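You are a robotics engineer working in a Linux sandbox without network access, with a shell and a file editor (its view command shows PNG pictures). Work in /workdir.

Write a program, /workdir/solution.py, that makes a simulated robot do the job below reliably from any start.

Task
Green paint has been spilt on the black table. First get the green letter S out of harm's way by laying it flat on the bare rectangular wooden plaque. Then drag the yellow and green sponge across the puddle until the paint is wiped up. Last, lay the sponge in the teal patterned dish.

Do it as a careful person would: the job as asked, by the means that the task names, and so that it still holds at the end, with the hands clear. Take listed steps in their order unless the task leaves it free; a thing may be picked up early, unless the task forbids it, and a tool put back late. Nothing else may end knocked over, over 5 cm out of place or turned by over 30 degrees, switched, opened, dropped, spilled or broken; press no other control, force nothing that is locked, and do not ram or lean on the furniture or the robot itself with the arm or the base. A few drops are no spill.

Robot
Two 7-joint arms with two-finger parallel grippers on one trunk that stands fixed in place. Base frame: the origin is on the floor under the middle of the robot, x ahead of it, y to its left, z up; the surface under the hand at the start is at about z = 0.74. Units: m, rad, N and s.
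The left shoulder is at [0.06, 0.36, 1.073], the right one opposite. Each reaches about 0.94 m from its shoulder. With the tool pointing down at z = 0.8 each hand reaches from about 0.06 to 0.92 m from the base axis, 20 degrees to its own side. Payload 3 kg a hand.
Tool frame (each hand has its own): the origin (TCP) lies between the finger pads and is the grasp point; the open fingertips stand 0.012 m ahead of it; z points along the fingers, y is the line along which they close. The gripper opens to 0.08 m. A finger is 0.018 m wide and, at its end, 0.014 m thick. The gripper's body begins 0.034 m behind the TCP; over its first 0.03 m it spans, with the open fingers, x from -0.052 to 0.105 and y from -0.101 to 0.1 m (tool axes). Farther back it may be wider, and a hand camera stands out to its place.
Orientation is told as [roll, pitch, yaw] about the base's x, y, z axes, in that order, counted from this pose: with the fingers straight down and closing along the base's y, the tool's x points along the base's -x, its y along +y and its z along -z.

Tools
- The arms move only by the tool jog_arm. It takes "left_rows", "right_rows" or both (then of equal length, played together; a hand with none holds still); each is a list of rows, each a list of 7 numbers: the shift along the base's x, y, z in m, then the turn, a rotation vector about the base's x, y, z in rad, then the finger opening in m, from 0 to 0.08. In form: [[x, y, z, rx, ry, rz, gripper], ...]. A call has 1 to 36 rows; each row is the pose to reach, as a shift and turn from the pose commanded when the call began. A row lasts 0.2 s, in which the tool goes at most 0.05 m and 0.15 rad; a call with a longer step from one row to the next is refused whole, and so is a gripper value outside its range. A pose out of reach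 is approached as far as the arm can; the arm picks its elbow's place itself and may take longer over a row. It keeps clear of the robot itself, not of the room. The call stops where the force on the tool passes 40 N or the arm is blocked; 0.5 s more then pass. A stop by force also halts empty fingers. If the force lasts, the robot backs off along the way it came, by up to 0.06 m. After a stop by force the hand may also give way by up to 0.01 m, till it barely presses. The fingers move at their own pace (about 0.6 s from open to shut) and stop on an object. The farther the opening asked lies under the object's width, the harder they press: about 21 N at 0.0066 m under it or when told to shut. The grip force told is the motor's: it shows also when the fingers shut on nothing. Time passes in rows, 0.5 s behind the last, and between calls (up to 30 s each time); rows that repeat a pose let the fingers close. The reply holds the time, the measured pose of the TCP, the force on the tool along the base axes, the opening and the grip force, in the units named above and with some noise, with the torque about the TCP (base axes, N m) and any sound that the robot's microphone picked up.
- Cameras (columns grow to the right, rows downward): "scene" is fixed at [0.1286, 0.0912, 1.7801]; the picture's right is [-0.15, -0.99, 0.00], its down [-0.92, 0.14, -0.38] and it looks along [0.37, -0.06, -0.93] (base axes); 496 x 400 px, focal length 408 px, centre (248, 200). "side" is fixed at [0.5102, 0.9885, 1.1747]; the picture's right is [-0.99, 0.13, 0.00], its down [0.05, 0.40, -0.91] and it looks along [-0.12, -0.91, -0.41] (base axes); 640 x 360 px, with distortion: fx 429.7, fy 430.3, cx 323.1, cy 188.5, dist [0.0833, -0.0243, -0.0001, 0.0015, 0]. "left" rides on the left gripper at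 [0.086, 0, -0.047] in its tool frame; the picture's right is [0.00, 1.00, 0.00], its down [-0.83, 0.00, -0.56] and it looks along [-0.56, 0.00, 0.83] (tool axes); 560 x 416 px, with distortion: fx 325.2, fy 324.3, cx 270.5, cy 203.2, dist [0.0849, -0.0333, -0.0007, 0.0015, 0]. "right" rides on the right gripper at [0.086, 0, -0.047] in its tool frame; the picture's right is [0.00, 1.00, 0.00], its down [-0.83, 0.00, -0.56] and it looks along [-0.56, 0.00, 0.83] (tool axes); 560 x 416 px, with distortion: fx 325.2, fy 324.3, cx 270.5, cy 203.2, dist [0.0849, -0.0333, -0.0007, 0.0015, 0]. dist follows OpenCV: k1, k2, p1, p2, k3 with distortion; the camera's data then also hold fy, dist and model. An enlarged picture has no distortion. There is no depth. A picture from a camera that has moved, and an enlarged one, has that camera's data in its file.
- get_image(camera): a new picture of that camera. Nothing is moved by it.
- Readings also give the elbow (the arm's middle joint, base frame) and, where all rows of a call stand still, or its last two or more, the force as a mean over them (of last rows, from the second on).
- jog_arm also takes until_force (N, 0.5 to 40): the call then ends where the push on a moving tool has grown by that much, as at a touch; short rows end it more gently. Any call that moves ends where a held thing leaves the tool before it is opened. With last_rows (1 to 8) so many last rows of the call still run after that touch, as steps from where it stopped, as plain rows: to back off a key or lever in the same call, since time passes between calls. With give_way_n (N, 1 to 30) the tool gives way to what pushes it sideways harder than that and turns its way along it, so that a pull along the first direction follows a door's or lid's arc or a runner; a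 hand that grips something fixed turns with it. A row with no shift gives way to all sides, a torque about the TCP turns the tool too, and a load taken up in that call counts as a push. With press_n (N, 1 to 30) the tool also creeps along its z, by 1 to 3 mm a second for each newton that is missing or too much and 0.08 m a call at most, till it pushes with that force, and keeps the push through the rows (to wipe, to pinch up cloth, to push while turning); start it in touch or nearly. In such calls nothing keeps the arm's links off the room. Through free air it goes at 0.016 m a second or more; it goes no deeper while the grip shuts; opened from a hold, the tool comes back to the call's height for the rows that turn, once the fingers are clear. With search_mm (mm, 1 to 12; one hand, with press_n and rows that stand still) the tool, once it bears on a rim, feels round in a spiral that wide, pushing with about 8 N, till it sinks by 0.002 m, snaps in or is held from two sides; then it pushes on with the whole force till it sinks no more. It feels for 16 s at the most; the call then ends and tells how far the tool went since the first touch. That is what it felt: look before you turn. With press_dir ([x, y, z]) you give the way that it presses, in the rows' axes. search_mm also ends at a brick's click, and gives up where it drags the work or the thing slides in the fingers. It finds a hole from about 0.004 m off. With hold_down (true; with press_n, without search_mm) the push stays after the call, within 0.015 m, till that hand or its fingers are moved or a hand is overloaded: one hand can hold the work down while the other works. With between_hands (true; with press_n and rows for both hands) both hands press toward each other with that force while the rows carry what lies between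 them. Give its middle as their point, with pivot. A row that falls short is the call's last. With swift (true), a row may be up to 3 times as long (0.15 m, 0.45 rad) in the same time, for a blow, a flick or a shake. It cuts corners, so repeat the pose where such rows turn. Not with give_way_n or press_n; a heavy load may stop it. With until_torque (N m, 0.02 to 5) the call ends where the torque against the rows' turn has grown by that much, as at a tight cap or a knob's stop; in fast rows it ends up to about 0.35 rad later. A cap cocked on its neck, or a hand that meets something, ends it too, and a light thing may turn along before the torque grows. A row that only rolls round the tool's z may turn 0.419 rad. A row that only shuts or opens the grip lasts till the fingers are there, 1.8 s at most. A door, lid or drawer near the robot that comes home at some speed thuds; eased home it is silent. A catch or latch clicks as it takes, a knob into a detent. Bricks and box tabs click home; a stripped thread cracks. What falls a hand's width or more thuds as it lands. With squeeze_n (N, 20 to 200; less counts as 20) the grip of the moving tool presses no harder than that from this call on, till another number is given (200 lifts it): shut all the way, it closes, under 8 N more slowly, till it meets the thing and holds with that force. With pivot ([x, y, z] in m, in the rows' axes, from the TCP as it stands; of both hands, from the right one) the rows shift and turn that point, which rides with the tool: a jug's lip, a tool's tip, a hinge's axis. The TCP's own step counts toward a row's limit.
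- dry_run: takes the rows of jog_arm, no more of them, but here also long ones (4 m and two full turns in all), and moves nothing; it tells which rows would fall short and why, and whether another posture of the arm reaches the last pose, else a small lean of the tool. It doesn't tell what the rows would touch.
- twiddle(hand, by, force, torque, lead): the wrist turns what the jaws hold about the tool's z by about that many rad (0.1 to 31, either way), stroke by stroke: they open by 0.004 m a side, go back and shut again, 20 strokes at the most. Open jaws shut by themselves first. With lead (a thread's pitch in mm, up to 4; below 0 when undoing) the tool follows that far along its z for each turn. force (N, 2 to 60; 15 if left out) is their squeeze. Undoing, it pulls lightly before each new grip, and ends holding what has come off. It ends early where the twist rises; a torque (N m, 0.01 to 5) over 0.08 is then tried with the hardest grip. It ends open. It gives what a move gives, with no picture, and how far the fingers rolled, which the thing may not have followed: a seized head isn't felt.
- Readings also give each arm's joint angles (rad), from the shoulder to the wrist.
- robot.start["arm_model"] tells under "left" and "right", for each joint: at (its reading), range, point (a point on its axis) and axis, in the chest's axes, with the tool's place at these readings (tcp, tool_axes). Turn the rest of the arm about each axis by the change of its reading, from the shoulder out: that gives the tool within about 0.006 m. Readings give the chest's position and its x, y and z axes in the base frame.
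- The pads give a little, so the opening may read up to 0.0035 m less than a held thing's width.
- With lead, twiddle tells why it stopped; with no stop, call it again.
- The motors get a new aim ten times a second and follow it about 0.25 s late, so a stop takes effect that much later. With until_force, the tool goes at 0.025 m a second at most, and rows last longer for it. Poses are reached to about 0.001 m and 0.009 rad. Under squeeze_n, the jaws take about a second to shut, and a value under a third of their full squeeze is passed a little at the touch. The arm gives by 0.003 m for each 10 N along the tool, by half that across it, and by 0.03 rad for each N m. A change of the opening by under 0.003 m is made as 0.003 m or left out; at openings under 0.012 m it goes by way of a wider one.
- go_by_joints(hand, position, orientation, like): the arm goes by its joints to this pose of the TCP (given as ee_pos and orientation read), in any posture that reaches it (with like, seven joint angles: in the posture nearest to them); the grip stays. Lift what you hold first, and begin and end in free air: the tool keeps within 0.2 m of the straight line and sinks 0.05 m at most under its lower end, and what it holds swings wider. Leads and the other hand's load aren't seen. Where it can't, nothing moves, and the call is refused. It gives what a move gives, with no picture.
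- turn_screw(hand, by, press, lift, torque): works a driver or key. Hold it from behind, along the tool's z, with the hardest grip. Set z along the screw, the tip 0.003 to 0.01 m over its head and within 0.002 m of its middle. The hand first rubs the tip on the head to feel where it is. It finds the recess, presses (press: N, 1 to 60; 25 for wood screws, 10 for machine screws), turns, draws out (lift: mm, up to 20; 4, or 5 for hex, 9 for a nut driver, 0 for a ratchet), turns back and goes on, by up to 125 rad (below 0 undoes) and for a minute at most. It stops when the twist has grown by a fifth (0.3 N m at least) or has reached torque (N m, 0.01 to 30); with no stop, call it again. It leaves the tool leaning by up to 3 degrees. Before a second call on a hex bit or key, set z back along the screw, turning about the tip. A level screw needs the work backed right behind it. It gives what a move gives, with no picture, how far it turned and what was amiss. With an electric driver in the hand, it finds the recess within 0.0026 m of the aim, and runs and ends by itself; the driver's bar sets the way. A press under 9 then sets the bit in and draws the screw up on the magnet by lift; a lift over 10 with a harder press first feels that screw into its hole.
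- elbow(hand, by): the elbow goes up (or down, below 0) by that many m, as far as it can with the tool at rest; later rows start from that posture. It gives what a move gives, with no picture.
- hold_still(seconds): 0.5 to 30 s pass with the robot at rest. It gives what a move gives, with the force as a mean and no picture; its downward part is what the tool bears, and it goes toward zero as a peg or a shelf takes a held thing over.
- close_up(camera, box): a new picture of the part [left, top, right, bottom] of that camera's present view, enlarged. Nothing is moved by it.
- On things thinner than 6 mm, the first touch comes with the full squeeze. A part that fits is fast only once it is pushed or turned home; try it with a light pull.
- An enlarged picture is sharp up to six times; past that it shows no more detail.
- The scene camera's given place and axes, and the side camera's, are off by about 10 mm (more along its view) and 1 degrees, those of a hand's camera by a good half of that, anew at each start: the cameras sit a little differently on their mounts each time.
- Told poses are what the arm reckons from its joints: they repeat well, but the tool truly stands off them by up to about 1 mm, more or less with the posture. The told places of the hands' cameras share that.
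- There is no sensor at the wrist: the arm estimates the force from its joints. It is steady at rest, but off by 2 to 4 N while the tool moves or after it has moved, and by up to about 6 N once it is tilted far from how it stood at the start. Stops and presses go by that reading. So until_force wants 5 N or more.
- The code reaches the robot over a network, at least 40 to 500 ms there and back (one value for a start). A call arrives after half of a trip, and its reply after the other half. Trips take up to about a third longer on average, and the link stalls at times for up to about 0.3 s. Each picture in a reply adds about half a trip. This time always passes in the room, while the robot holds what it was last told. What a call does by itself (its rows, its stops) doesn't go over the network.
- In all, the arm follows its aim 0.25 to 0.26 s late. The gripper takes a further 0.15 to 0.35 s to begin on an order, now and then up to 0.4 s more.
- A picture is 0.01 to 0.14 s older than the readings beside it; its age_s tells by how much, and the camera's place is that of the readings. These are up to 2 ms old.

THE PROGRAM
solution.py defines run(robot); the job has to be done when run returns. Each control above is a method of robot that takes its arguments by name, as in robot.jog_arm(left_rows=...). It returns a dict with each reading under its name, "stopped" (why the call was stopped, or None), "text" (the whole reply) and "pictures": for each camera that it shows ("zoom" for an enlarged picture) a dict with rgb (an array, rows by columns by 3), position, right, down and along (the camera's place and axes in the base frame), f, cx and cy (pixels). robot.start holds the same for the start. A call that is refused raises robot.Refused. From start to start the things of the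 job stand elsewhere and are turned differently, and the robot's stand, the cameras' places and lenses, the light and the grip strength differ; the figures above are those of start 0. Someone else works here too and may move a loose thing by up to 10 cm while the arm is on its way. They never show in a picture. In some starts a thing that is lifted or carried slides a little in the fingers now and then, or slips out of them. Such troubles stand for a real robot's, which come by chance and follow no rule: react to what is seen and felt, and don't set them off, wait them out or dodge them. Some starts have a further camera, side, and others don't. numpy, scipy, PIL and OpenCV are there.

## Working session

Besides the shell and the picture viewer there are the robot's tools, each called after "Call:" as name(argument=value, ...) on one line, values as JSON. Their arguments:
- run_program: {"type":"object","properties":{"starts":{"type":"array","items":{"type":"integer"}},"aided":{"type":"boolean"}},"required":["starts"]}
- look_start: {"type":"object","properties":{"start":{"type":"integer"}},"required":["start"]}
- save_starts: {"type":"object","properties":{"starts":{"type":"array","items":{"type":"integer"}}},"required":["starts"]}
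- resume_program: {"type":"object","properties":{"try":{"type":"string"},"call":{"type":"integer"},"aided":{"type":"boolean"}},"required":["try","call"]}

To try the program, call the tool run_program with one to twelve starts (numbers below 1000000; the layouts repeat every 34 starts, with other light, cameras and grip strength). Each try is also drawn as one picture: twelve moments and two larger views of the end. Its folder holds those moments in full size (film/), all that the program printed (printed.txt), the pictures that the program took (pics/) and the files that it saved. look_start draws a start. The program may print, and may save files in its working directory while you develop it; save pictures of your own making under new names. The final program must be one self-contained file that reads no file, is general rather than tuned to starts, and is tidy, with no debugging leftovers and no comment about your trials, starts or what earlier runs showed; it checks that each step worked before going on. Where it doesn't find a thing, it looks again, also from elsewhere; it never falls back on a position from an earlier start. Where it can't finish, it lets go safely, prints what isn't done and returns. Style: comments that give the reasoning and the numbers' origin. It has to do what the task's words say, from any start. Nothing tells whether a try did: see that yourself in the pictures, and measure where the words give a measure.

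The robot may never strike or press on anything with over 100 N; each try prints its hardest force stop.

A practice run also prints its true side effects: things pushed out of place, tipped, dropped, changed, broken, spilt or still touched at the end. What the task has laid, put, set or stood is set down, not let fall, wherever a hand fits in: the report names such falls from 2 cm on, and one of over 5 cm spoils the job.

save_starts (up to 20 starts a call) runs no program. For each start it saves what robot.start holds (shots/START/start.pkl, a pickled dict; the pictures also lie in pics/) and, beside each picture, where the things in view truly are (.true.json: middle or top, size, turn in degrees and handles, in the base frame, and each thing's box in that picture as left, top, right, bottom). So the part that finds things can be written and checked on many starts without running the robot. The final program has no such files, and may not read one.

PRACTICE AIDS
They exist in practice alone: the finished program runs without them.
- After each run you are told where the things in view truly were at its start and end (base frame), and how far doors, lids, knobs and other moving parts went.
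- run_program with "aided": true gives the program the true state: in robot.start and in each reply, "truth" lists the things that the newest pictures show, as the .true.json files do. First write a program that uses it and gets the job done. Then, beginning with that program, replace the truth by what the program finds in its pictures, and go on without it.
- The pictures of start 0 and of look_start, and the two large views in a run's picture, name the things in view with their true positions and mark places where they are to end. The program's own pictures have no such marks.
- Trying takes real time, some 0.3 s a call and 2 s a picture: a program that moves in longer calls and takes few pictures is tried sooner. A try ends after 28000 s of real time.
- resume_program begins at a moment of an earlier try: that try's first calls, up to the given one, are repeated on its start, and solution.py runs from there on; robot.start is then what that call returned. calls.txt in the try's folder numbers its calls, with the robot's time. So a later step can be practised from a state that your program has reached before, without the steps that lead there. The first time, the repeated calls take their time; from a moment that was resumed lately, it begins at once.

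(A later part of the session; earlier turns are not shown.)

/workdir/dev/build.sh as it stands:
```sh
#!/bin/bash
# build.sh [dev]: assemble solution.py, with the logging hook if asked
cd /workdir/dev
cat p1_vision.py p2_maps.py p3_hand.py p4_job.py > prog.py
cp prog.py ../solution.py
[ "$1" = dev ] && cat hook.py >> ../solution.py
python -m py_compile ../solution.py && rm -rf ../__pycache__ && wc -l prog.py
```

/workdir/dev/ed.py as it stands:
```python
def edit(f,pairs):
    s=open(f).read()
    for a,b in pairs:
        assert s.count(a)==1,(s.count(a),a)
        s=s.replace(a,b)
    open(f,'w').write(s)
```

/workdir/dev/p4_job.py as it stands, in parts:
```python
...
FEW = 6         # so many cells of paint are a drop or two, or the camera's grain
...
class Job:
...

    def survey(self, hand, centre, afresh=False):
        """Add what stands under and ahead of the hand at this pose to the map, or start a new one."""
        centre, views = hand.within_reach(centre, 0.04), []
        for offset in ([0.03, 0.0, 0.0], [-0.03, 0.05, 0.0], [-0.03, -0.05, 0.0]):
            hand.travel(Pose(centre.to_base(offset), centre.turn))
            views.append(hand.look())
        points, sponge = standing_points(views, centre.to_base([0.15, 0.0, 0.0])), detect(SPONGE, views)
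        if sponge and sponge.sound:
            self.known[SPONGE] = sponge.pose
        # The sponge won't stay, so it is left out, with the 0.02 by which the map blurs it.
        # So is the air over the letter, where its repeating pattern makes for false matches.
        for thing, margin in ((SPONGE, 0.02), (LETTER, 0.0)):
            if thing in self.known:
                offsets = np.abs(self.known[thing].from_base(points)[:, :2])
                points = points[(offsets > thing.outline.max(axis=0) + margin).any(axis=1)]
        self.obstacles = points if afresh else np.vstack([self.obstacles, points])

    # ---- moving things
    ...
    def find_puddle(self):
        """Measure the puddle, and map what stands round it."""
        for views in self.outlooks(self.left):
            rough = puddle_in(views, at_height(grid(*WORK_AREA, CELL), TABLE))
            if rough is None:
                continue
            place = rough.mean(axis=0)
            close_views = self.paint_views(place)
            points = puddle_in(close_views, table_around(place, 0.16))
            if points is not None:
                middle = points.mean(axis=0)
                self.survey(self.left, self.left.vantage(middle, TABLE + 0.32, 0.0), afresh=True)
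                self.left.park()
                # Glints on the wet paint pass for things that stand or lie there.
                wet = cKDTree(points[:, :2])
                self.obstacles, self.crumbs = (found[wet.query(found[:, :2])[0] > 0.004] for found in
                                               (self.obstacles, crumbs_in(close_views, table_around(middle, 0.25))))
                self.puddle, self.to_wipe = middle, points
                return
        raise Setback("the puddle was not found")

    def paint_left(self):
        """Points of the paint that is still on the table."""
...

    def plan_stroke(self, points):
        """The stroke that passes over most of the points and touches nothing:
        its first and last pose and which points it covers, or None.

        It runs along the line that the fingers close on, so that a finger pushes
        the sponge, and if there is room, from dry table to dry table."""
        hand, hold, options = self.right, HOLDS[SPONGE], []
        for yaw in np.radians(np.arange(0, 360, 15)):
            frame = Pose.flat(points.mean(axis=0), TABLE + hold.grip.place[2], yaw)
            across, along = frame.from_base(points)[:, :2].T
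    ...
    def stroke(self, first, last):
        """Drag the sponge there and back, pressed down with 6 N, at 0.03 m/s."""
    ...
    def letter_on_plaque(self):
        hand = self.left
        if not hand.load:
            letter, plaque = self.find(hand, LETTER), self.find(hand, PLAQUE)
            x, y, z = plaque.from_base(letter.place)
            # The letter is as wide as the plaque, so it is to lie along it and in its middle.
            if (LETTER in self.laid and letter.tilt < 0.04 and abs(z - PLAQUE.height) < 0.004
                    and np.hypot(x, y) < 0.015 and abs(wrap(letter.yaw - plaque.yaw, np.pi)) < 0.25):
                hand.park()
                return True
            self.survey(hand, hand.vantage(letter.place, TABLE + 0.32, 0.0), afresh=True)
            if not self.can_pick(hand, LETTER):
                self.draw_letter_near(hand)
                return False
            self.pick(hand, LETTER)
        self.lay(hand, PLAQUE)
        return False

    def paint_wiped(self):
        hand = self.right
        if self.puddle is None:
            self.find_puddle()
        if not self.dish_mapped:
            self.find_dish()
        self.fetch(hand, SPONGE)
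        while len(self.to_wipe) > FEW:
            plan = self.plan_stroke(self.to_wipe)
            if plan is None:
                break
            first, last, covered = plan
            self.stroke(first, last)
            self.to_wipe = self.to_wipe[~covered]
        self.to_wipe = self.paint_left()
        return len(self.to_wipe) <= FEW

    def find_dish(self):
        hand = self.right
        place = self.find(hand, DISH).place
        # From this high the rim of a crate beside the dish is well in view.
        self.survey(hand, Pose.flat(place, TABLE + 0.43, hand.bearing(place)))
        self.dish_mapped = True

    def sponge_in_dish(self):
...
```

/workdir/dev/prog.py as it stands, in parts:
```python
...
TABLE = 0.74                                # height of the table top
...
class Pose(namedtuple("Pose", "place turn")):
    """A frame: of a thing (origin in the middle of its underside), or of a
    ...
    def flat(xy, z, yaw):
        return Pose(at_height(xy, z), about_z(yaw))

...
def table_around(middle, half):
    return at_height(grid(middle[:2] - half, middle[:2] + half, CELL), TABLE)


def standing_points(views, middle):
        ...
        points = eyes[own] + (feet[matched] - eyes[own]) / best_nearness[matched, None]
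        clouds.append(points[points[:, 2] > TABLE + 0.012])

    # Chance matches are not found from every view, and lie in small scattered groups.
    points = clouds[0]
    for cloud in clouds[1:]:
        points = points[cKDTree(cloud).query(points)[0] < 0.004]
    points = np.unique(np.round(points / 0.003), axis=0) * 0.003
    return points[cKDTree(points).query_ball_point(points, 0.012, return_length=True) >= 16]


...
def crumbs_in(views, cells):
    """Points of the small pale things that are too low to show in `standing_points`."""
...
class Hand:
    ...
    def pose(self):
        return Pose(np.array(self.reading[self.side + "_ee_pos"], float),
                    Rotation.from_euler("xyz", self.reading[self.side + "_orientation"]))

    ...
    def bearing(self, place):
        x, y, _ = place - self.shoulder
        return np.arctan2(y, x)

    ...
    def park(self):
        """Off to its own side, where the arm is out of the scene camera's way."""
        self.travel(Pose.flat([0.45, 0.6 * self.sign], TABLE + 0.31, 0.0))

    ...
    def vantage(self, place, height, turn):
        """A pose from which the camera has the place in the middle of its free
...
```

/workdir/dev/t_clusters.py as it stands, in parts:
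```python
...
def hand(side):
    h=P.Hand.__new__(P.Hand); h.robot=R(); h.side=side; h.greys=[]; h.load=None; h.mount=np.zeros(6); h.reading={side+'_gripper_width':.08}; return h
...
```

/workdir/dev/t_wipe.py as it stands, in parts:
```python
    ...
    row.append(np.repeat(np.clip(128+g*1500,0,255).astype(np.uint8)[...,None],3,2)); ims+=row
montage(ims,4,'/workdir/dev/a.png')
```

```bash
cd /workdir/dev && cat > /tmp/e.py <<'EOF'
import sys; sys.path.insert(0,'/workdir/dev')
from ed import edit
edit('p4_job.py',[
('''    def survey(self, hand, centre, afresh=False):
        """Add what stands under and ahead of the hand at this pose to the map, or start a new one."""
''','''    def survey(self, hand, centre):
        """Points of what stands under and ahead of the hand at this pose."""
'''),
('''        self.obstacles = points if afresh else np.vstack([self.obstacles, points])
''','''        return points
'''),
('''                self.survey(self.left, self.left.vantage(middle, TABLE + 0.32, 0.0), afresh=True)
                self.left.park()
                # Glints on the wet paint pass for things that stand or lie there.
                wet = cKDTree(points[:, :2])
                self.obstacles, self.crumbs = (found[wet.query(found[:, :2])[0] > 0.004] for found in
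                                               (self.obstacles, crumbs_in(close_views, table_around(middle, 0.25))))
''','''                standing = self.survey(self.left, self.left.vantage(middle, TABLE + 0.32, 0.0))
                self.left.park()
                # Glints on the wet paint pass for things that stand or lie there.
                wet = cKDTree(points[:, :2])
                self.obstacles, self.crumbs = (found[wet.query(found[:, :2])[0] > 0.004] for found in
                                               (standing, crumbs_in(close_views, table_around(middle, 0.25))))
'''),
('''    def plan_stroke(self, points):
''','''    def weed_map(self):
        """Strike out what a second survey, from another side, doesn't find again: a single
        chance match can bar every stroke. From this high it covers 0.2 round the puddle,
        and the holes that it leaves in a real thing are under 0.03 in radius."""
        again = self.survey(self.left, self.left.vantage(self.puddle, TABLE + 0.4, -0.6))
        self.left.park()
        beyond = np.linalg.norm(self.obstacles - self.puddle, axis=1) > 0.2
        self.obstacles = self.obstacles[beyond | (cKDTree(again).query(self.obstacles)[0] < 0.03)]

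    def plan_stroke(self, points):
'''),
('''            self.survey(hand, hand.vantage(letter.place, TABLE + 0.32, 0.0), afresh=True)
''','''            self.obstacles = self.survey(hand, hand.vantage(letter.place, TABLE + 0.32, 0.0))
'''),
('''        self.to_wipe = self.paint_left()
        return len(self.to_wipe) <= FEW
''','''        barred = len(self.to_wipe) > FEW
        self.to_wipe = self.paint_left()
        if len(self.to_wipe) <= FEW:
            return True
        if barred:
            self.weed_map()
        return False
'''),
('''        self.survey(hand, Pose.flat(place, TABLE + 0.43, hand.bearing(place)))
        self.dish_mapped = True
''','''        standing = self.survey(hand, Pose.flat(place, TABLE + 0.43, hand.bearing(place)))
        self.obstacles, self.dish_mapped = np.vstack([self.obstacles, standing]), True
'''),
])
EOF
python /tmp/e.py && cat hook.py && cat sabotage.py | head -40
```

```text
# ---- development hook: detailed log into a file
import time as _time
_log = open("dev_log.txt", "w")
def _p(*a):
    print(*a, file=_log, flush=True)
def _fmt(x):
    if isinstance(x, Pose):
        return "P(%.4f %.4f %.4f y%.1f t%.1f)" % (*x.place, np.degrees(x.yaw), np.degrees(x.tilt))
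    if isinstance(x, Fit):
        return "Fit(%s s%.2f e%.2f)" % (_fmt(x.pose), x.support, x.extent)
    if isinstance(x, Thing): return x.name
    if isinstance(x, Hand): return x.side
    if isinstance(x, np.ndarray): return str(np.round(x * 1.0, 4)) if x.size < 7 else "arr%s" % (x.shape,)
    if isinstance(x, (tuple, list)): return "[" + ", ".join(map(_fmt, x)) + "]" if len(x) < 5 else "list%d" % len(x)
    if isinstance(x, (float, np.floating)): return "%.4f" % x
    if isinstance(x, (View, Job)): return "."
    return str(x)
def _trace(cls, name):
    f = cls.__dict__[name]
    static = isinstance(f, staticmethod)
    f = f.__func__ if static else f
    def g(*a, **k):
        try:
            r = f(*a, **k)
        except Setback as e:
            _p("  ", name, *map(_fmt, a), "RAISED", e); raise
        _p("  ", name, *map(_fmt, a), "->", _fmt(r)); return r
    setattr(cls, name, staticmethod(g) if static else g)
for _n in ("measure", "pick", "roomiest", "touch_down", "release", "plan_stroke", "paint_left", "find_puddle", "lay", "can_pick", "draw_letter_near"):
    _trace(Job, _n)
_trace(Hand, "feel")
_fit = fit
def fit(thing, pose, views, free=False, reaches=(0.012, 0.007, 0.004, 0.002)):
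    r = _fit(thing, pose, views, free, reaches)
    if reaches == (0.006, 0.003, 0.002): _p("   still?", thing.name, _fmt(r), "shift %.4f" % np.linalg.norm(r.pose.place - pose.place))
    return r
class _Spy:
    def __init__(s, r):
        s.r = r; s.start = r.start if "arm_model" in r.start else dict(r.start, arm_model={"left": {"point": [[.06, .36, 0]]}, "right": {"point": [[.06, -.36, 0]]}}); s.Refused = r.Refused; s.n = 0; s.T = {}
    def jog_arm(s, **k):
        s.n += 1; r = s.r.jog_arm(**k); h = "left" if "left_rows" in k else "right"
        _p(s.n, "t%.1f" % r["t"], h, len(k[h + "_rows"]), {a: b for a, b in k.items() if "rows" not in a} or "", r[h + "_ee_pos"], r[h + "_orientation"],
           "F", r[h + "_wrist_force"], r[h + "_gripper_width"], r[h + "_gripper_force"], (r["stopped"] or "")[:90])
        return r
    def get_image(s, **k):
        s.n += 1; r = s.r.get_image(**k); _p(s.n, "picture", k["camera"])
        for t in r.get("truth", []):
            if "centre" in t and t["name"] in ("daisy letter", "bare plaque", "sponge", "patterned dish"):
                v = (t["centre"], t.get("yaw"), t.get("tilt"))
                if s.T.get(t["name"]) != v: _p("      TRUTH", t["name"], *v)
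                s.T[t["name"]] = v
        return r
_run = run
def run(robot):
    import pickle
    jobs = []
    init = Job.__init__
    def init2(self, r): init(self, r); jobs.append(self)
    Job.__init__ = init2
    try:
        _run(_Spy(robot))
    finally:
        j = jobs[0]
        pickle.dump(dict(obstacles=j.obstacles, left=j.left.mount, right=j.right.mount, puddle=j.puddle, crumbs=j.crumbs), open("state.pkl", "wb"))
        _p("mounts", np.round(j.left.mount * 1000, 1), np.round(j.right.mount * 1000, 1), "cpu", _time.process_time())

# ---- practice only: drop things in mid-carry, and corrupt remembered poses
_rng = np.random.default_rng(int(_time.time() * 1000) % 2 ** 31)
_done = set()
_carry = Job.carry
_count = {"sponge": 0}
_drop_at = _rng.choice(["wipe", "dish", "dish"])
def _drop(job, hand, pose):
    _carry(job, hand, pose)
    _p("SABOTAGE drop", hand.load.name, _fmt(hand.pose))
    rows = [[0, 0, 0, 0, 0, 0, min(.08, hand.width + .008) if hand.load is LETTER else .075]] * 3
    job.robot.jog_arm(**{hand.side + "_rows": rows})
    job.robot.jog_arm(**{hand.side + "_rows": [[0, 0, 0, 0, 0, 0, hand.opening]] * 4})
    hand.follow([hand.aim] * 2)
_lay = Job.lay
def lay(self, hand, support):
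    if ("drop", support) not in _done and (support is PLAQUE or _drop_at == "dish"):
        _done.add(("drop", support))
        path = hand.line(hand.aim, self.place_on(hand, support), 0.01)
        _drop(self, hand, path[int(len(path) * _rng.uniform(*((0.2, 0.95) if support is PLAQUE else (0.6, 0.95))))])
    if ("move", support) not in _done:
        _done.add(("move", support))
        a, r = _rng.uniform(0, 6.28), _rng.uniform(0.03, 0.1)
        k = self.known[support]
        self.known[support] = Pose(k.place + [abs(r * np.cos(a)) * (1 if support is PLAQUE else -1), r * np.sin(a), 0], k.turn)
        _p("SABOTAGE move", support.name, _fmt(self.known[support]))
    return _lay(self, hand, support)
Job.lay = lay
_stroke = Job.stroke
def stroke(self, first, last):
    if _drop_at == "wipe" and "wipe" not in _done:
        _done.add("wipe"); _drop(self, self.right, last)
    return _stroke(self, first, last)
Job.stroke = stroke
```

```bash
cd /workdir/dev && cat > /tmp/e.py <<'EOF'
import sys; sys.path.insert(0,'/workdir/dev')
from ed import edit
edit('p4_job.py',[
('''        beyond = np.linalg.norm(self.obstacles - self.puddle, axis=1) > 0.2
        self.obstacles = self.obstacles[beyond | (cKDTree(again).query(self.obstacles)[0] < 0.03)]
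''','''        missed = ((np.linalg.norm(self.obstacles - self.puddle, axis=1) < 0.2)
                  & (cKDTree(again).query(self.obstacles)[0] > 0.03))
        if missed.sum() < 100:   # chance matches come by the dozen; with more, the second survey is at fault
            self.obstacles = self.obstacles[~missed]
'''),
])
EOF
python /tmp/e.py && ./build.sh dev && cat > ghost.py <<'EOF'

# ---- practice only: plant a false group of points beside the puddle, and log the weeding
_fp = Job.find_puddle
def find_puddle(self):
    _fp(self)
    if GHOST:
        r = np.random.default_rng(1)
        self.obstacles = np.vstack([self.obstacles, self.puddle + [-0.07, -0.02, 0.13] + r.uniform(-.004, .004, (20, 3))])
Job.find_puddle = find_puddle
_wm = Job.weed_map
def weed_map(self):
    before = self.obstacles; sv = Job.survey; got = []
    def s2(*a): got.append(sv(*a)); return got[-1]
    Job.survey = s2
    try: _wm(self)
    finally: Job.survey = sv
    near = np.linalg.norm(before - self.puddle, axis=1) < 0.2
    d = cKDTree(got[0]).query(before[near])[0]
    gone = before[near][d > .03]
    print("WEED near", near.sum(), "removed", len(before) - len(self.obstacles), "d>.02:", (d > .02).sum(), "d>.03:", np.unique(np.round(gone / .02), axis=0) * .02)
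Job.weed_map = weed_map
EOF
cp ../solution.py /tmp/devbuild.py; (cat /tmp/devbuild.py; echo "GHOST=False"; cat ghost.py) > ../solution.py
```

```text
1216 prog.py
```

Call:
run_program(starts=[236])

```text
start 236: the program ran to its end; ended at 339 s after 149 calls; force stops 0; side effects: none; picture: runs/032_start236/film.png
truly, at the start (base frame, m): daisy letter middle [0.688, 0.024, 0.758], turned -90.0 degrees; bare plaque middle [0.458, 0.423, 0.749], turned -96.0 degrees; sponge middle [0.537, -0.09, 0.756]; patterned dish top [0.48, -0.304, 0.745], turned 17.0 degrees; flowered mug middle [0.761, -0.145, 0.791], turned -154.0 degrees; tub lid middle [0.754, 0.16, 0.789], turned -144.0 degrees; mosaic letter middle [0.668, 0.322, 0.755], turned -90.0 degrees; filler tub middle [0.754, 0.16, 0.765], turned -144.0 degrees; stencilled serif letter middle [0.563, 0.156, 0.755], turned -90.0 degrees; filler crumb middle [0.662, -0.082, 0.741], turned -39.0 degrees; patterned dish middle [0.48, -0.304, 0.75], turned 17.0 degrees; jar lid middle [0.878, 0.082, 0.805], turned -97.0 degrees; jar lid middle [0.917, 0.334, 0.819], turned -155.0 degrees; stencilled tee letter middle [0.665, 0.449, 0.755], turned -90.0 degrees; mint paint jar middle [0.878, 0.082, 0.775], turned -97.0 degrees; sage paint jar middle [0.917, 0.334, 0.782], turned -155.0 degrees
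truly, at the end (base frame, m): daisy letter middle [0.457, 0.423, 0.776], turned -3.0 degrees; bare plaque middle [0.458, 0.423, 0.749], turned -96.0 degrees; sponge middle [0.48, -0.304, 0.761]; patterned dish top [0.48, -0.304, 0.745], turned 17.0 degrees; filler crumb middle [0.586, 0.539, 0.741], turned 14.0 degrees; stencilled tee letter middle [0.665, 0.449, 0.755], turned -90.0 degrees; patterned dish middle [0.48, -0.304, 0.75], turned 17.0 degrees
truly, parts that move: phone cover turns from 0 (shut) to 175 (open) degrees: -0 at the start, -0 to -0 on the way, -0 at the end
Done.
```

```bash
cd /workdir/dev && (cat /tmp/devbuild.py; echo "GHOST=True"; cat ghost.py) > ../solution.py
```

```text
(no output)
```

Call:
run_program(starts=[236,108,215,0,3,5,9,12,16,20,27,31])

```text
start 236: the program ran to its end; ended at 436 s after 189 calls; force stops 0; side effects: none; picture: runs/033_start236/film.png
truly, at the start (base frame, m): daisy letter middle [0.688, 0.024, 0.758], turned -90.0 degrees; bare plaque middle [0.458, 0.423, 0.749], turned -96.0 degrees; sponge middle [0.537, -0.09, 0.756]; patterned dish top [0.48, -0.304, 0.745], turned 17.0 degrees; flowered mug middle [0.761, -0.145, 0.791], turned -154.0 degrees; tub lid middle [0.754, 0.16, 0.789], turned -144.0 degrees; mosaic letter middle [0.668, 0.322, 0.755], turned -90.0 degrees; filler tub middle [0.754, 0.16, 0.765], turned -144.0 degrees; stencilled serif letter middle [0.563, 0.156, 0.755], turned -90.0 degrees; filler crumb middle [0.662, -0.082, 0.741], turned -39.0 degrees; patterned dish middle [0.48, -0.304, 0.75], turned 17.0 degrees; jar lid middle [0.878, 0.082, 0.805], turned -97.0 degrees; jar lid middle [0.917, 0.334, 0.819], turned -155.0 degrees;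 stencilled tee letter middle [0.665, 0.449, 0.755], turned -90.0 degrees; mint paint jar middle [0.878, 0.082, 0.775], turned -97.0 degrees; sage paint jar middle [0.917, 0.334, 0.782], turned -155.0 degrees
truly, at the end (base frame, m): daisy letter middle [0.456, 0.423, 0.776], turned -4.0 degrees; bare plaque middle [0.458, 0.423, 0.749], turned -96.0 degrees; sponge middle [0.48, -0.302, 0.761]; patterned dish top [0.48, -0.304, 0.745], turned 17.0 degrees; filler crumb middle [0.586, 0.539, 0.741], turned 14.0 degrees; stencilled tee letter middle [0.665, 0.449, 0.755], turned -90.0 degrees; patterned dish middle [0.48, -0.304, 0.75], turned 17.0 degrees
truly, parts that move: phone cover turns from 0 (shut) to 175 (open) degrees: -0 at the start, -0 to -0 on the way, -0 at the end
the letter S has moved
WEED near 1318 removed 43 d>.02: 43 d>.03: [[ 0.44 -0.    0.88]
 [ 0.44  0.02  0.86]
 [ 0.44  0.02  0.88]
 [ 0.46  0.    0.86]
 [ 0.46  0.    0.88]
 [ 0.46  0.02  0.86]
 [ 0.46  0.02  0.88]]
Done.

start 108: the program ran to its end; ended at 503 s after 208 calls; force stops 0; side effects: none; picture: runs/033_start108/film.png
truly, at the start (base frame, m): daisy letter middle [0.738, -0.026, 0.758], turned -90.0 degrees; bare plaque middle [0.519, 0.319, 0.749], turned 29.0 degrees; sponge middle [0.489, -0.134, 0.756]; patterned dish top [0.548, -0.353, 0.745], turned 78.0 degrees; filler crumb middle [0.569, 0.152, 0.741], turned -90.0 degrees; stencilled serif letter middle [0.613, 0.106, 0.755], turned -90.0 degrees; patterned dish middle [0.548, -0.353, 0.75], turned 78.0 degrees; mosaic letter middle [0.718, 0.272, 0.755], turned -90.0 degrees; filler crumb middle [0.712, -0.132, 0.741], turned -39.0 degrees; flowered mug middle [0.811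, -0.195, 0.791], turned -154.0 degrees; tub lid middle [0.804, 0.11, 0.789], turned -144.0 degrees; filler tub middle [0.804, 0.11, 0.765], turned -144.0 degrees; stencilled tee letter middle [0.715, 0.399, 0.755], turned -90.0 degrees
truly, at the end (base frame, m): daisy letter middle [0.518, 0.319, 0.776], turned -60.0 degrees; bare plaque middle [0.519, 0.319, 0.749], turned 29.0 degrees; sponge middle [0.547, -0.353, 0.761]; patterned dish top [0.548, -0.353, 0.745], turned 78.0 degrees; patterned dish middle [0.548, -0.353, 0.75], turned 78.0 degrees
truly, parts that move: phone cover turns from 0 (shut) to 175 (open) degrees: -0 at the start, -0 to -0 on the way, -0 at the end
the letter S has moved
WEED near 1321 removed 20 d>.02: 20 d>.03: [[ 0.5  -0.04  0.86]
 [ 0.5  -0.04  0.88]]
Done.

start 215: the program ran to its end; ended at 457 s after 207 calls; force stops 0; side effects: none; picture: runs/033_start215/film.png
truly, at the start (base frame, m): daisy letter middle [0.677, 0.054, 0.758], turned -77.0 degrees; bare plaque middle [0.451, 0.391, 0.749], turned -179.0 degrees; sponge middle [0.517, -0.118, 0.756]; patterned dish top [0.474, -0.271, 0.745], turned 7.0 degrees; flowered mug middle [0.761, -0.095, 0.791], turned -154.0 degrees; filler crumb middle [0.662, -0.032, 0.741], turned -39.0 degrees; patterned dish middle [0.474, -0.271, 0.75], turned 7.0 degrees; stencilled serif letter middle [0.563, 0.206, 0.755], turned -90.0 degrees; filler crumb middle [0.519, 0.252, 0.741], turned -90.0 degrees; tub lid middle [0.754, 0.21, 0.789], turned -144.0 degrees; mosaic letter middle [0.668, 0.372, 0.755], turned -90.0 degrees; filler tub middle [0.754, 0.21, 0.765], turned -144.0 degrees; painted crate middle [0.93, -0.339, 0.829], turned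 -150.0 degrees; jar lid middle [0.878, 0.132, 0.805], turned -97.0 degrees; stencilled tee letter middle [0.665, 0.499, 0.755], turned -90.0 degrees; mint paint jar middle [0.878, 0.132, 0.775], turned -97.0 degrees
truly, at the end (base frame, m): daisy letter middle [0.449, 0.393, 0.776], turned -87.0 degrees; bare plaque middle [0.451, 0.391, 0.749], turned -179.0 degrees; sponge middle [0.473, -0.273, 0.761]; patterned dish top [0.474, -0.271, 0.745], turned 7.0 degrees; stencilled tee letter middle [0.665, 0.499, 0.755], turned -90.0 degrees; mosaic letter middle [0.668, 0.372, 0.755], turned -90.0 degrees; patterned dish middle [0.474, -0.271, 0.75], turned 7.0 degrees
truly, parts that move: phone cover turns from 0 (shut) to 175 (open) degrees: -0 at the start, -0 to -0 on the way, -0 at the end
the letter S slipped out of the fingers
WEED near 757 removed 24 d>.02: 55 d>.03: [[0.44 0.06 0.86]
 [0.44 0.06 0.88]
 [0.46 0.06 0.86]
 [0.46 0.06 0.88]
 [0.48 0.24 0.76]
 [0.5  0.24 0.76]]
Done.

start 0: the program ran to its end; ended at 445 s after 188 calls; force stops 0; side effects: none; picture: runs/033_start0/film.png
truly, at the start (base frame, m): daisy letter middle [0.688, 0.074, 0.758], turned -90.0 degrees; bare plaque middle [0.458, 0.456, 0.749], turned 49.0 degrees; sponge middle [0.438, -0.03, 0.756]; patterned dish top [0.472, -0.286, 0.745], turned -56.0 degrees; flowered mug middle [0.761, -0.095, 0.791], turned -154.0 degrees; mosaic letter middle [0.668, 0.372, 0.755], turned -90.0 degrees; filler crumb middle [0.519, 0.252, 0.741], turned -90.0 degrees; stencilled serif letter middle [0.563, 0.206, 0.755], turned -90.0 degrees; filler crumb middle [0.662, -0.032, 0.741], turned -39.0 degrees; stencilled tee letter middle [0.665, 0.499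, 0.755], turned -90.0 degrees; tub lid middle [0.754, 0.21, 0.789], turned -144.0 degrees; patterned dish middle [0.472, -0.286, 0.75], turned -56.0 degrees; filler tub middle [0.754, 0.21, 0.765], turned -144.0 degrees; painted crate middle [0.93, -0.339, 0.829], turned -150.0 degrees; filler crumb middle [0.586, 0.589, 0.741], turned 14.0 degrees; jar lid middle [0.917, 0.384, 0.819], turned -155.0 degrees
truly, at the end (base frame, m): daisy letter middle [0.458, 0.457, 0.776], turned -38.0 degrees; bare plaque middle [0.458, 0.456, 0.749], turned 49.0 degrees; sponge middle [0.474, -0.287, 0.761]; patterned dish top [0.472, -0.286, 0.745], turned -56.0 degrees; filler crumb middle [0.586, 0.589, 0.741], turned 14.0 degrees; stencilled tee letter middle [0.665, 0.499, 0.755], turned -90.0 degrees; mosaic letter middle [0.668, 0.372, 0.755], turned -90.0 degrees; patterned dish middle [0.472, -0.286, 0.75], turned -56.0 degrees
truly, parts that move: phone cover turns from 0 (shut) to 175 (open) degrees: -0 at the start, -0 to -0 on the way, -0 at the end
WEED near 1451 removed 20 d>.02: 20 d>.03: [[0.44 0.06 0.86]
 [0.44 0.06 0.88]
 [0.46 0.06 0.86]
 [0.46 0.06 0.88]]
WEED near 1431 removed 0 d>.02: 0 d>.03: []
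Done.

start 3: the program ran to its end; ended at 554 s after 197 calls; force stops 0; side effects: none; picture: runs/033_start3/film.png
truly, at the start (base frame, m): daisy letter middle [0.638, 0.024, 0.758], turned -90.0 degrees; bare plaque middle [0.405, 0.422, 0.749], turned 179.0 degrees; sponge middle [0.372, -0.119, 0.756]; patterned dish top [0.4, -0.325, 0.745], turned 102.0 degrees; tub lid middle [0.704, 0.16, 0.789], turned -144.0 degrees; mosaic letter middle [0.618, 0.322, 0.755], turned -90.0 degrees; filler tub middle [0.704, 0.16, 0.765], turned -144.0 degrees; stencilled serif letter middle [0.513, 0.156, 0.755], turned -90.0 degrees; flowered mug middle [0.711, -0.145, 0.791], turned -154.0 degrees; stencilled tee letter middle [0.615, 0.449, 0.755], turned -90.0 degrees; jar lid middle [0.867, 0.334, 0.819], turned -155.0 degrees; filler crumb middle [0.612, -0.082, 0.741], turned -39.0 degrees; jar lid middle [0.828, 0.082, 0.805], turned -97.0 degrees; sage paint jar middle [0.867, 0.334, 0.782], turned -155.0 degrees; mint paint jar middle [0.828, 0.082, 0.775], turned -97.0 degrees; patterned dish middle [0.4, -0.325, 0.75], turned 102.0 degrees
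truly, at the end (base frame, m): daisy letter middle [0.405, 0.423, 0.776], turned -89.0 degrees; bare plaque middle [0.405, 0.422, 0.749], turned 179.0 degrees; sponge middle [0.4, -0.325, 0.761]; patterned dish top [0.4, -0.325, 0.745], turned 102.0 degrees; filler crumb middle [0.536, 0.539, 0.741], turned 14.0 degrees; stencilled tee letter middle [0.615, 0.449, 0.755], turned -90.0 degrees; patterned dish middle [0.4, -0.325, 0.75], turned 102.0 degrees; mosaic letter middle [0.618, 0.322, 0.755], turned -90.0 degrees
truly, parts that move: phone cover turns from 0 (shut) to 175 (open) degrees: -0 at the start, -0 to -0 on the way, -0 at the end
the letter S has moved
WEED near 1520 removed 20 d>.02: 24 d>.03: [[0.4  0.   0.86]
 [0.4  0.   0.88]
 [0.4  0.02 0.86]
 [0.4  0.02 0.88]]
Done.

start 5: the program ran to its end; ended at 555 s after 239 calls; force stops 0; side effects: none; picture: runs/033_start5/film.png
truly, at the start (base frame, m): daisy letter middle [0.688, 0.024, 0.758], turned -90.0 degrees; bare plaque middle [0.465, 0.34, 0.749], turned -94.0 degrees; sponge middle [0.512, -0.115, 0.756]; patterned dish top [0.445, -0.286, 0.745], turned -92.0 degrees; stencilled serif letter middle [0.563, 0.156, 0.755], turned -90.0 degrees; filler crumb middle [0.519, 0.202, 0.741], turned -90.0 degrees; patterned dish middle [0.445, -0.286, 0.75], turned -92.0 degrees; mosaic letter middle [0.668, 0.322, 0.755], turned -90.0 degrees; flowered mug middle [0.761, -0.145, 0.791], turned -154.0 degrees; tub lid middle [0.754, 0.16, 0.789], turned -144.0 degrees; filler crumb middle [0.662, -0.082, 0.741], turned -39.0 degrees; filler tub middle [0.754, 0.16, 0.765], turned -144.0 degrees; stencilled tee letter middle [0.665, 0.449, 0.755], turned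 -90.0 degrees; filler crumb middle [0.586, 0.539, 0.741], turned 14.0 degrees; jar lid middle [0.878, 0.082, 0.805], turned -97.0 degrees; jar lid middle [0.917, 0.334, 0.819], turned -155.0 degrees
truly, at the end (base frame, m): daisy letter middle [0.463, 0.34, 0.776], turned -2.0 degrees; bare plaque middle [0.465, 0.34, 0.749], turned -94.0 degrees; sponge middle [0.446, -0.287, 0.761]; patterned dish top [0.445, -0.286, 0.745], turned -92.0 degrees; stencilled tee letter middle [0.665, 0.449, 0.755], turned -90.0 degrees; patterned dish middle [0.445, -0.286, 0.75], turned -92.0 degrees
truly, parts that move: phone cover turns from 0 (shut) to 175 (open) degrees: -0 at the start, -0 to -0 on the way, -0 at the end
the letter S slipped out of the fingers
the letter S slipped out of the fingers
WEED near 1299 removed 20 d>.02: 21 d>.03: [[0.44 0.   0.86]
 [0.44 0.   0.88]
 [0.44 0.02 0.88]
 [0.46 0.   0.86]
 [0.46 0.   0.88]
 [0.46 0.02 0.86]
 [0.46 0.02 0.88]]
Done.

start 9: the program ran to its end; ended at 460 s after 171 calls; force stops 0; side effects: none; picture: runs/033_start9/film.png
truly, at the start (base frame, m): daisy letter middle [0.563, 0.017, 0.758], turned -93.0 degrees; bare plaque middle [0.381, 0.34, 0.749], turned 85.0 degrees; sponge middle [0.349, -0.122, 0.756]; patterned dish top [0.398, -0.374, 0.745], turned 83.0 degrees; tub lid middle [0.654, 0.16, 0.789], turned -144.0 degrees; filler tub middle [0.654, 0.16, 0.765], turned -144.0 degrees; jar lid middle [0.778, 0.082, 0.805], turned -97.0 degrees; flowered mug middle [0.661, -0.145, 0.791], turned -154.0 degrees; mint paint jar middle [0.778, 0.082, 0.775], turned -97.0 degrees; mosaic letter middle [0.568, 0.323, 0.755], turned -90.0 degrees; jar lid middle [0.817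, 0.334, 0.819], turned -155.0 degrees; bottle cap middle [0.895, 0.048, 0.934], turned -119.0 degrees; stencilled serif letter middle [0.463, 0.157, 0.755], turned -90.0 degrees; black paintbrush middle [0.893, 0.178, 0.829], turned -129.0 degrees; flat paintbrush middle [0.881, 0.131, 0.808], turned 21.0 degrees; sage paint jar middle [0.817, 0.334, 0.782], turned -155.0 degrees
truly, at the end (base frame, m): daisy letter middle [0.38, 0.339, 0.776], turned -6.0 degrees; bare plaque middle [0.381, 0.34, 0.749], turned 85.0 degrees; sponge middle [0.399, -0.375, 0.761]; patterned dish top [0.398, -0.374, 0.745], turned 83.0 degrees; stencilled tee letter middle [0.565, 0.449, 0.755], turned -90.0 degrees; patterned dish middle [0.398, -0.374, 0.75], turned 83.0 degrees; mosaic letter middle [0.568, 0.323, 0.755], turned -90.0 degrees; banding wheel head middle [0.69, 0.86, 0.792], turned to -0.0 degrees (shut 0.0, open 360.0)
truly, parts that move: phone cover turns from 0 (shut) to 175 (open) degrees: -0 at the start, -0 to -0 on the way, -0 at the end; banding wheel head turns from 0 (shut) to 360 (open) degrees: -0 at the start, -0 to -0 on the way, -0 at the end
WEED near 1126 removed 20 d>.02: 20 d>.03: [[0.34 0.   0.86]
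 [0.34 0.   0.88]
 [0.34 0.02 0.86]
 [0.34 0.02 0.88]
 [0.36 0.   0.86]
 [0.36 0.   0.88]
 [0.36 0.02 0.86]
 [0.36 0.02 0.88]]
Done.

start 12: the program ran to its end; ended at 454 s after 189 calls; force stops 0; side effects: none; picture: runs/033_start12/film.png
truly, at the start (base frame, m): daisy letter middle [0.688, -0.026, 0.758], turned -90.0 degrees; bare plaque middle [0.468, 0.339, 0.749], turned 83.0 degrees; sponge middle [0.476, -0.192, 0.756]; patterned dish top [0.487, -0.433, 0.745], turned 126.0 degrees; stencilled serif letter middle [0.563, 0.106, 0.755], turned -90.0 degrees; filler crumb middle [0.519, 0.152, 0.741], turned -90.0 degrees; mosaic letter middle [0.668, 0.272, 0.755], turned -90.0 degrees; patterned dish middle [0.487, -0.433, 0.75], turned 126.0 degrees; flowered mug middle [0.761, -0.195, 0.791], turned -154.0 degrees; filler crumb middle [0.662, -0.132, 0.741], turned -39.0 degrees; tub lid middle [0.754, 0.11, 0.789], turned -144.0 degrees; filler tub middle [0.754, 0.11, 0.765], turned -144.0 degrees; stencilled tee letter middle [0.665, 0.399, 0.755], turned -90.0 degrees; filler crumb middle [0.586, 0.489, 0.741], turned 14.0 degrees; jar lid middle [0.917, 0.284, 0.819], turned -155.0 degrees; jar lid middle [0.878, 0.032, 0.805], turned -97.0 degrees
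truly, at the end (base frame, m): daisy letter middle [0.469, 0.338, 0.776], turned -7.0 degrees; bare plaque middle [0.468, 0.339, 0.749], turned 83.0 degrees; sponge middle [0.487, -0.43, 0.761]; patterned dish top [0.487, -0.433, 0.745], turned 126.0 degrees; patterned dish middle [0.487, -0.433, 0.75], turned 126.0 degrees; stencilled tee letter middle [0.665, 0.399, 0.755], turned -90.0 degrees
truly, parts that move: phone cover turns from 0 (shut) to 175 (open) degrees: -0 at the start, -0 to -0 on the way, -0 at the end
WEED near 1404 removed 20 d>.02: 23 d>.03: [[ 0.44 -0.04  0.86]
 [ 0.44 -0.04  0.88]
 [ 0.46 -0.04  0.86]
 [ 0.46 -0.04  0.88]]
Done.

start 16: the program ran to its end; ended at 559 s after 221 calls; force stops 0; side effects: none; picture: runs/033_start16/film.png
truly, at the start (base frame, m): daisy letter middle [0.722, 0.005, 0.758], turned 95.0 degrees; bare plaque middle [0.463, 0.39, 0.749], turned 90.0 degrees; sponge middle [0.447, -0.118, 0.756]; patterned dish top [0.478, -0.417, 0.745], turned 81.0 degrees; tub lid middle [0.754, 0.16, 0.789], turned -144.0 degrees; filler tub middle [0.754, 0.16, 0.765], turned -144.0 degrees; stencilled serif letter middle [0.563, 0.156, 0.755], turned -90.0 degrees; patterned dish middle [0.478, -0.417, 0.75], turned 81.0 degrees; mosaic letter middle [0.668, 0.322, 0.755], turned -90.0 degrees; jar lid middle [0.878, 0.082, 0.805], turned -97.0 degrees; mint paint jar middle [0.878, 0.082, 0.775], turned -97.0 degrees; filler crumb middle [0.662, -0.082, 0.741], turned -39.0 degrees; jar lid middle [0.917, 0.334, 0.819], turned -155.0 degrees; flowered mug middle [0.761, -0.145, 0.791], turned -154.0 degrees; bottle cap middle [0.995, 0.048, 0.934], turned -119.0 degrees; stencilled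 tee letter middle [0.665, 0.449, 0.755], turned -90.0 degrees
truly, at the end (base frame, m): daisy letter middle [0.465, 0.391, 0.776], turned -179.0 degrees; bare plaque middle [0.463, 0.39, 0.749], turned 90.0 degrees; sponge middle [0.478, -0.416, 0.761]; patterned dish top [0.478, -0.417, 0.745], turned 81.0 degrees; filler crumb middle [0.586, 0.539, 0.741], turned 14.0 degrees; patterned dish middle [0.478, -0.417, 0.75], turned 81.0 degrees; stencilled tee letter middle [0.665, 0.449, 0.755], turned -90.0 degrees
truly, parts that move: phone cover turns from 0 (shut) to 175 (open) degrees: -0 at the start, -0 to -0 on the way, -0 at the end
the letter S has moved
WEED near 890 removed 20 d>.02: 22 d>.03: [[0.44 0.   0.88]
 [0.44 0.02 0.86]
 [0.44 0.02 0.88]
 [0.46 0.   0.86]
 [0.46 0.   0.88]
 [0.46 0.02 0.86]
 [0.46 0.02 0.88]]
Done.

start 20: the program ran to its end; ended at 430 s after 184 calls; force stops 0; side effects: none; picture: runs/033_start20/film.png
truly, at the start (base frame, m): daisy letter middle [0.688, 0.024, 0.758], turned -90.0 degrees; bare plaque middle [0.478, 0.422, 0.749], turned 106.0 degrees; sponge middle [0.462, -0.129, 0.756]; patterned dish top [0.544, -0.373, 0.745], turned 86.0 degrees; mosaic letter middle [0.668, 0.323, 0.755], turned -90.0 degrees; stencilled serif letter middle [0.563, 0.157, 0.755], turned -90.0 degrees; stencilled tee letter middle [0.665, 0.449, 0.755], turned -90.0 degrees; tub lid middle [0.754, 0.161, 0.789], turned -144.0 degrees; filler tub middle [0.754, 0.161, 0.765], turned -144.0 degrees; patterned dish middle [0.544, -0.373, 0.75], turned 86.0 degrees; filler crumb middle [0.586, 0.539, 0.741], turned 14.0 degrees; jar lid middle [0.917, 0.334, 0.819], turned -155.0 degrees;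 sage paint jar middle [0.917, 0.334, 0.782], turned -155.0 degrees; flowered mug middle [0.761, -0.145, 0.791], turned -154.0 degrees; jar lid middle [0.878, 0.083, 0.805], turned -97.0 degrees; mint paint jar middle [0.878, 0.083, 0.775], turned -97.0 degrees
truly, at the end (base frame, m): daisy letter middle [0.478, 0.42, 0.776], turned 17.0 degrees; bare plaque middle [0.478, 0.422, 0.749], turned 107.0 degrees; sponge middle [0.545, -0.33, 0.761]; patterned dish top [0.544, -0.373, 0.745], turned 86.0 degrees; filler crumb middle [0.586, 0.539, 0.741], turned 14.0 degrees; patterned dish middle [0.544, -0.373, 0.75], turned 86.0 degrees; stencilled tee letter middle [0.665, 0.449, 0.755], turned -90.0 degrees
truly, parts that move: phone cover turns from 0 (shut) to 175 (open) degrees: -0 at the start, -0 to -0 on the way, -0 at the end
the letter S has moved
WEED near 1001 removed 20 d>.02: 21 d>.03: [[0.44 0.   0.88]
 [0.44 0.02 0.86]
 [0.44 0.02 0.88]
 [0.46 0.   0.86]
 [0.46 0.   0.88]
 [0.46 0.02 0.86]
 [0.46 0.02 0.88]]
Done.

start 27: the program ran to its end; ended at 401 s after 157 calls; force stops 0; side effects: none; picture: runs/033_start27/film.png
truly, at the start (base frame, m): daisy letter middle [0.688, -0.026, 0.758], turned -90.0 degrees; bare plaque middle [0.497, 0.304, 0.749], turned -110.0 degrees; sponge middle [0.513, -0.164, 0.756]; patterned dish top [0.452, -0.498, 0.745], turned 102.0 degrees; stencilled serif letter middle [0.563, 0.106, 0.755], turned -90.0 degrees; filler crumb middle [0.519, 0.152, 0.741], turned -90.0 degrees; tub lid middle [0.754, 0.11, 0.789], turned -144.0 degrees; mosaic letter middle [0.668, 0.272, 0.755], turned -90.0 degrees; filler tub middle [0.754, 0.11, 0.765], turned -144.0 degrees; filler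 crumb middle [0.662, -0.132, 0.741], turned -39.0 degrees; flowered mug middle [0.761, -0.195, 0.791], turned -154.0 degrees; patterned dish middle [0.452, -0.498, 0.75], turned 102.0 degrees; jar lid middle [0.878, 0.032, 0.805], turned -97.0 degrees; stencilled tee letter middle [0.665, 0.399, 0.755], turned -90.0 degrees; mint paint jar middle [0.878, 0.032, 0.775], turned -97.0 degrees; jar lid middle [0.917, 0.284, 0.819], turned -155.0 degrees
truly, at the end (base frame, m): daisy letter middle [0.497, 0.303, 0.776], turned -19.0 degrees; bare plaque middle [0.497, 0.304, 0.749], turned -110.0 degrees; sponge middle [0.454, -0.497, 0.761]; patterned dish top [0.452, -0.498, 0.745], turned 102.0 degrees; patterned dish middle [0.452, -0.498, 0.75], turned 102.0 degrees; stencilled tee letter middle [0.665, 0.399, 0.755], turned -90.0 degrees
truly, parts that move: phone cover turns from 0 (shut) to 175 (open) degrees: -0 at the start, -0 to -0 on the way, -0 at the end
WEED near 1369 removed 20 d>.02: 28 d>.03: [[ 0.44 -0.04  0.86]
 [ 0.44 -0.04  0.88]
 [ 0.46 -0.04  0.86]
 [ 0.46 -0.04  0.88]]
Done.

start 31: the program ran to its end; ended at 393 s after 171 calls; force stops 0; side effects: none; picture: runs/033_start31/film.png
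truly, at the start (base frame, m): daisy letter middle [0.657, 0.015, 0.758], turned -86.0 degrees; bare plaque middle [0.449, 0.364, 0.749], turned -101.0 degrees; sponge middle [0.515, -0.183, 0.756]; patterned dish top [0.489, -0.386, 0.745], turned 149.0 degrees; filler crumb middle [0.519, 0.202, 0.741], turned -90.0 degrees; stencilled serif letter middle [0.563, 0.157, 0.755], turned -90.0 degrees; patterned dish middle [0.489, -0.386, 0.75], turned 149.0 degrees; mosaic letter middle [0.668, 0.323, 0.755], turned -90.0 degrees; tub lid middle [0.754, 0.161, 0.789], turned -144.0 degrees; filler tub middle [0.754, 0.161, 0.765], turned -144.0 degrees; flowered mug middle [0.761, -0.145, 0.791], turned -154.0 degrees; filler crumb middle [0.662, -0.082, 0.741], turned -39.0 degrees; stencilled tee letter middle [0.665, 0.449, 0.755], turned -90.0 degrees; jar lid middle [0.878, 0.083, 0.805], turned -97.0 degrees; mint paint jar middle [0.878, 0.083, 0.775], turned -97.0 degrees
truly, at the end (base frame, m): daisy letter middle [0.449, 0.363, 0.776], turned -11.0 degrees; bare plaque middle [0.449, 0.364, 0.749], turned -101.0 degrees; sponge middle [0.491, -0.385, 0.761]; patterned dish top [0.489, -0.386, 0.745], turned 149.0 degrees; patterned dish middle [0.489, -0.386, 0.75], turned 149.0 degrees; stencilled tee letter middle [0.665, 0.449, 0.755], turned -90.0 degrees
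truly, parts that move: phone cover turns from 0 (shut) to 175 (open) degrees: -0 at the start, -0 to -0 on the way, -0 at the end
WEED near 1328 removed 20 d>.02: 20 d>.03: [[0.44 0.   0.86]
 [0.44 0.   0.88]
 [0.44 0.02 0.88]
 [0.46 0.   0.86]
 [0.46 0.   0.88]
 [0.46 0.02 0.86]
 [0.46 0.02 0.88]]
Done.
```

```bash
cd /workdir/dev && ./build.sh && awk 'length>120' ../solution.py | wc -l && grep -n "dev_log\|GHOST\|pickle\|open(" ../solution.py; python -m pyflakes ../solution.py 2>&1 | head; md5sum ../solution.py; cp ../solution.py final_v3.py; cat t_end2.py; python t_end2.py $(cd ../runs; ls -d 033_*)
```

```text
1216 prog.py
0
python3.13: No module named pyflakes
a9a8dc4e96579e24c631cde4a14e1134  ../solution.py
"""top view of the puddle's place before and after, without dev logs"""
import sys; from runlib import *; import prog as P
ims=[]
for run in sys.argv[1:]:
    pp=pics(run); ks=sorted(pp); cams=''.join(pp[k]['cam'][0] for k in ks)
    sc=P.View(pp[ks[cams.index('s')]],np.zeros(6)); r=P.puddle_in([sc],P.at_height(P.grid(*P.WORK_AREA,P.CELL),.74))
    i=cams.rfind('llllr')
    if i<0 or r is None: print(run,'no paint check'); continue
    m=r.mean(0); cells=P.at_height(P.grid(m[:2]-.17,m[:2]+.17,.00113),.74)
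    vs=[P.View(pp[k],np.zeros(6)) for k in ks[i:i+4]]
    im=np.sort([v.sample(v.picture['rgb'],v.project(cells)) for v in vs],axis=0)[1:3].mean(0)
    im=np.clip(im*min(2.5,70/np.median(im)),0,255).astype(np.uint8)
    was=(P.top_view([sc],P.paint,cells)[0]>.5).astype(np.uint8)
    c=max(cv2.findContours(was,0,1)[0],key=cv2.contourArea)
    for q in c[::12,0]: cv2.circle(im,tuple(map(int,q)),0,(255,60,60),-1)
    ims.append(label(im,run))
montage(ims,6,'a.png')
```

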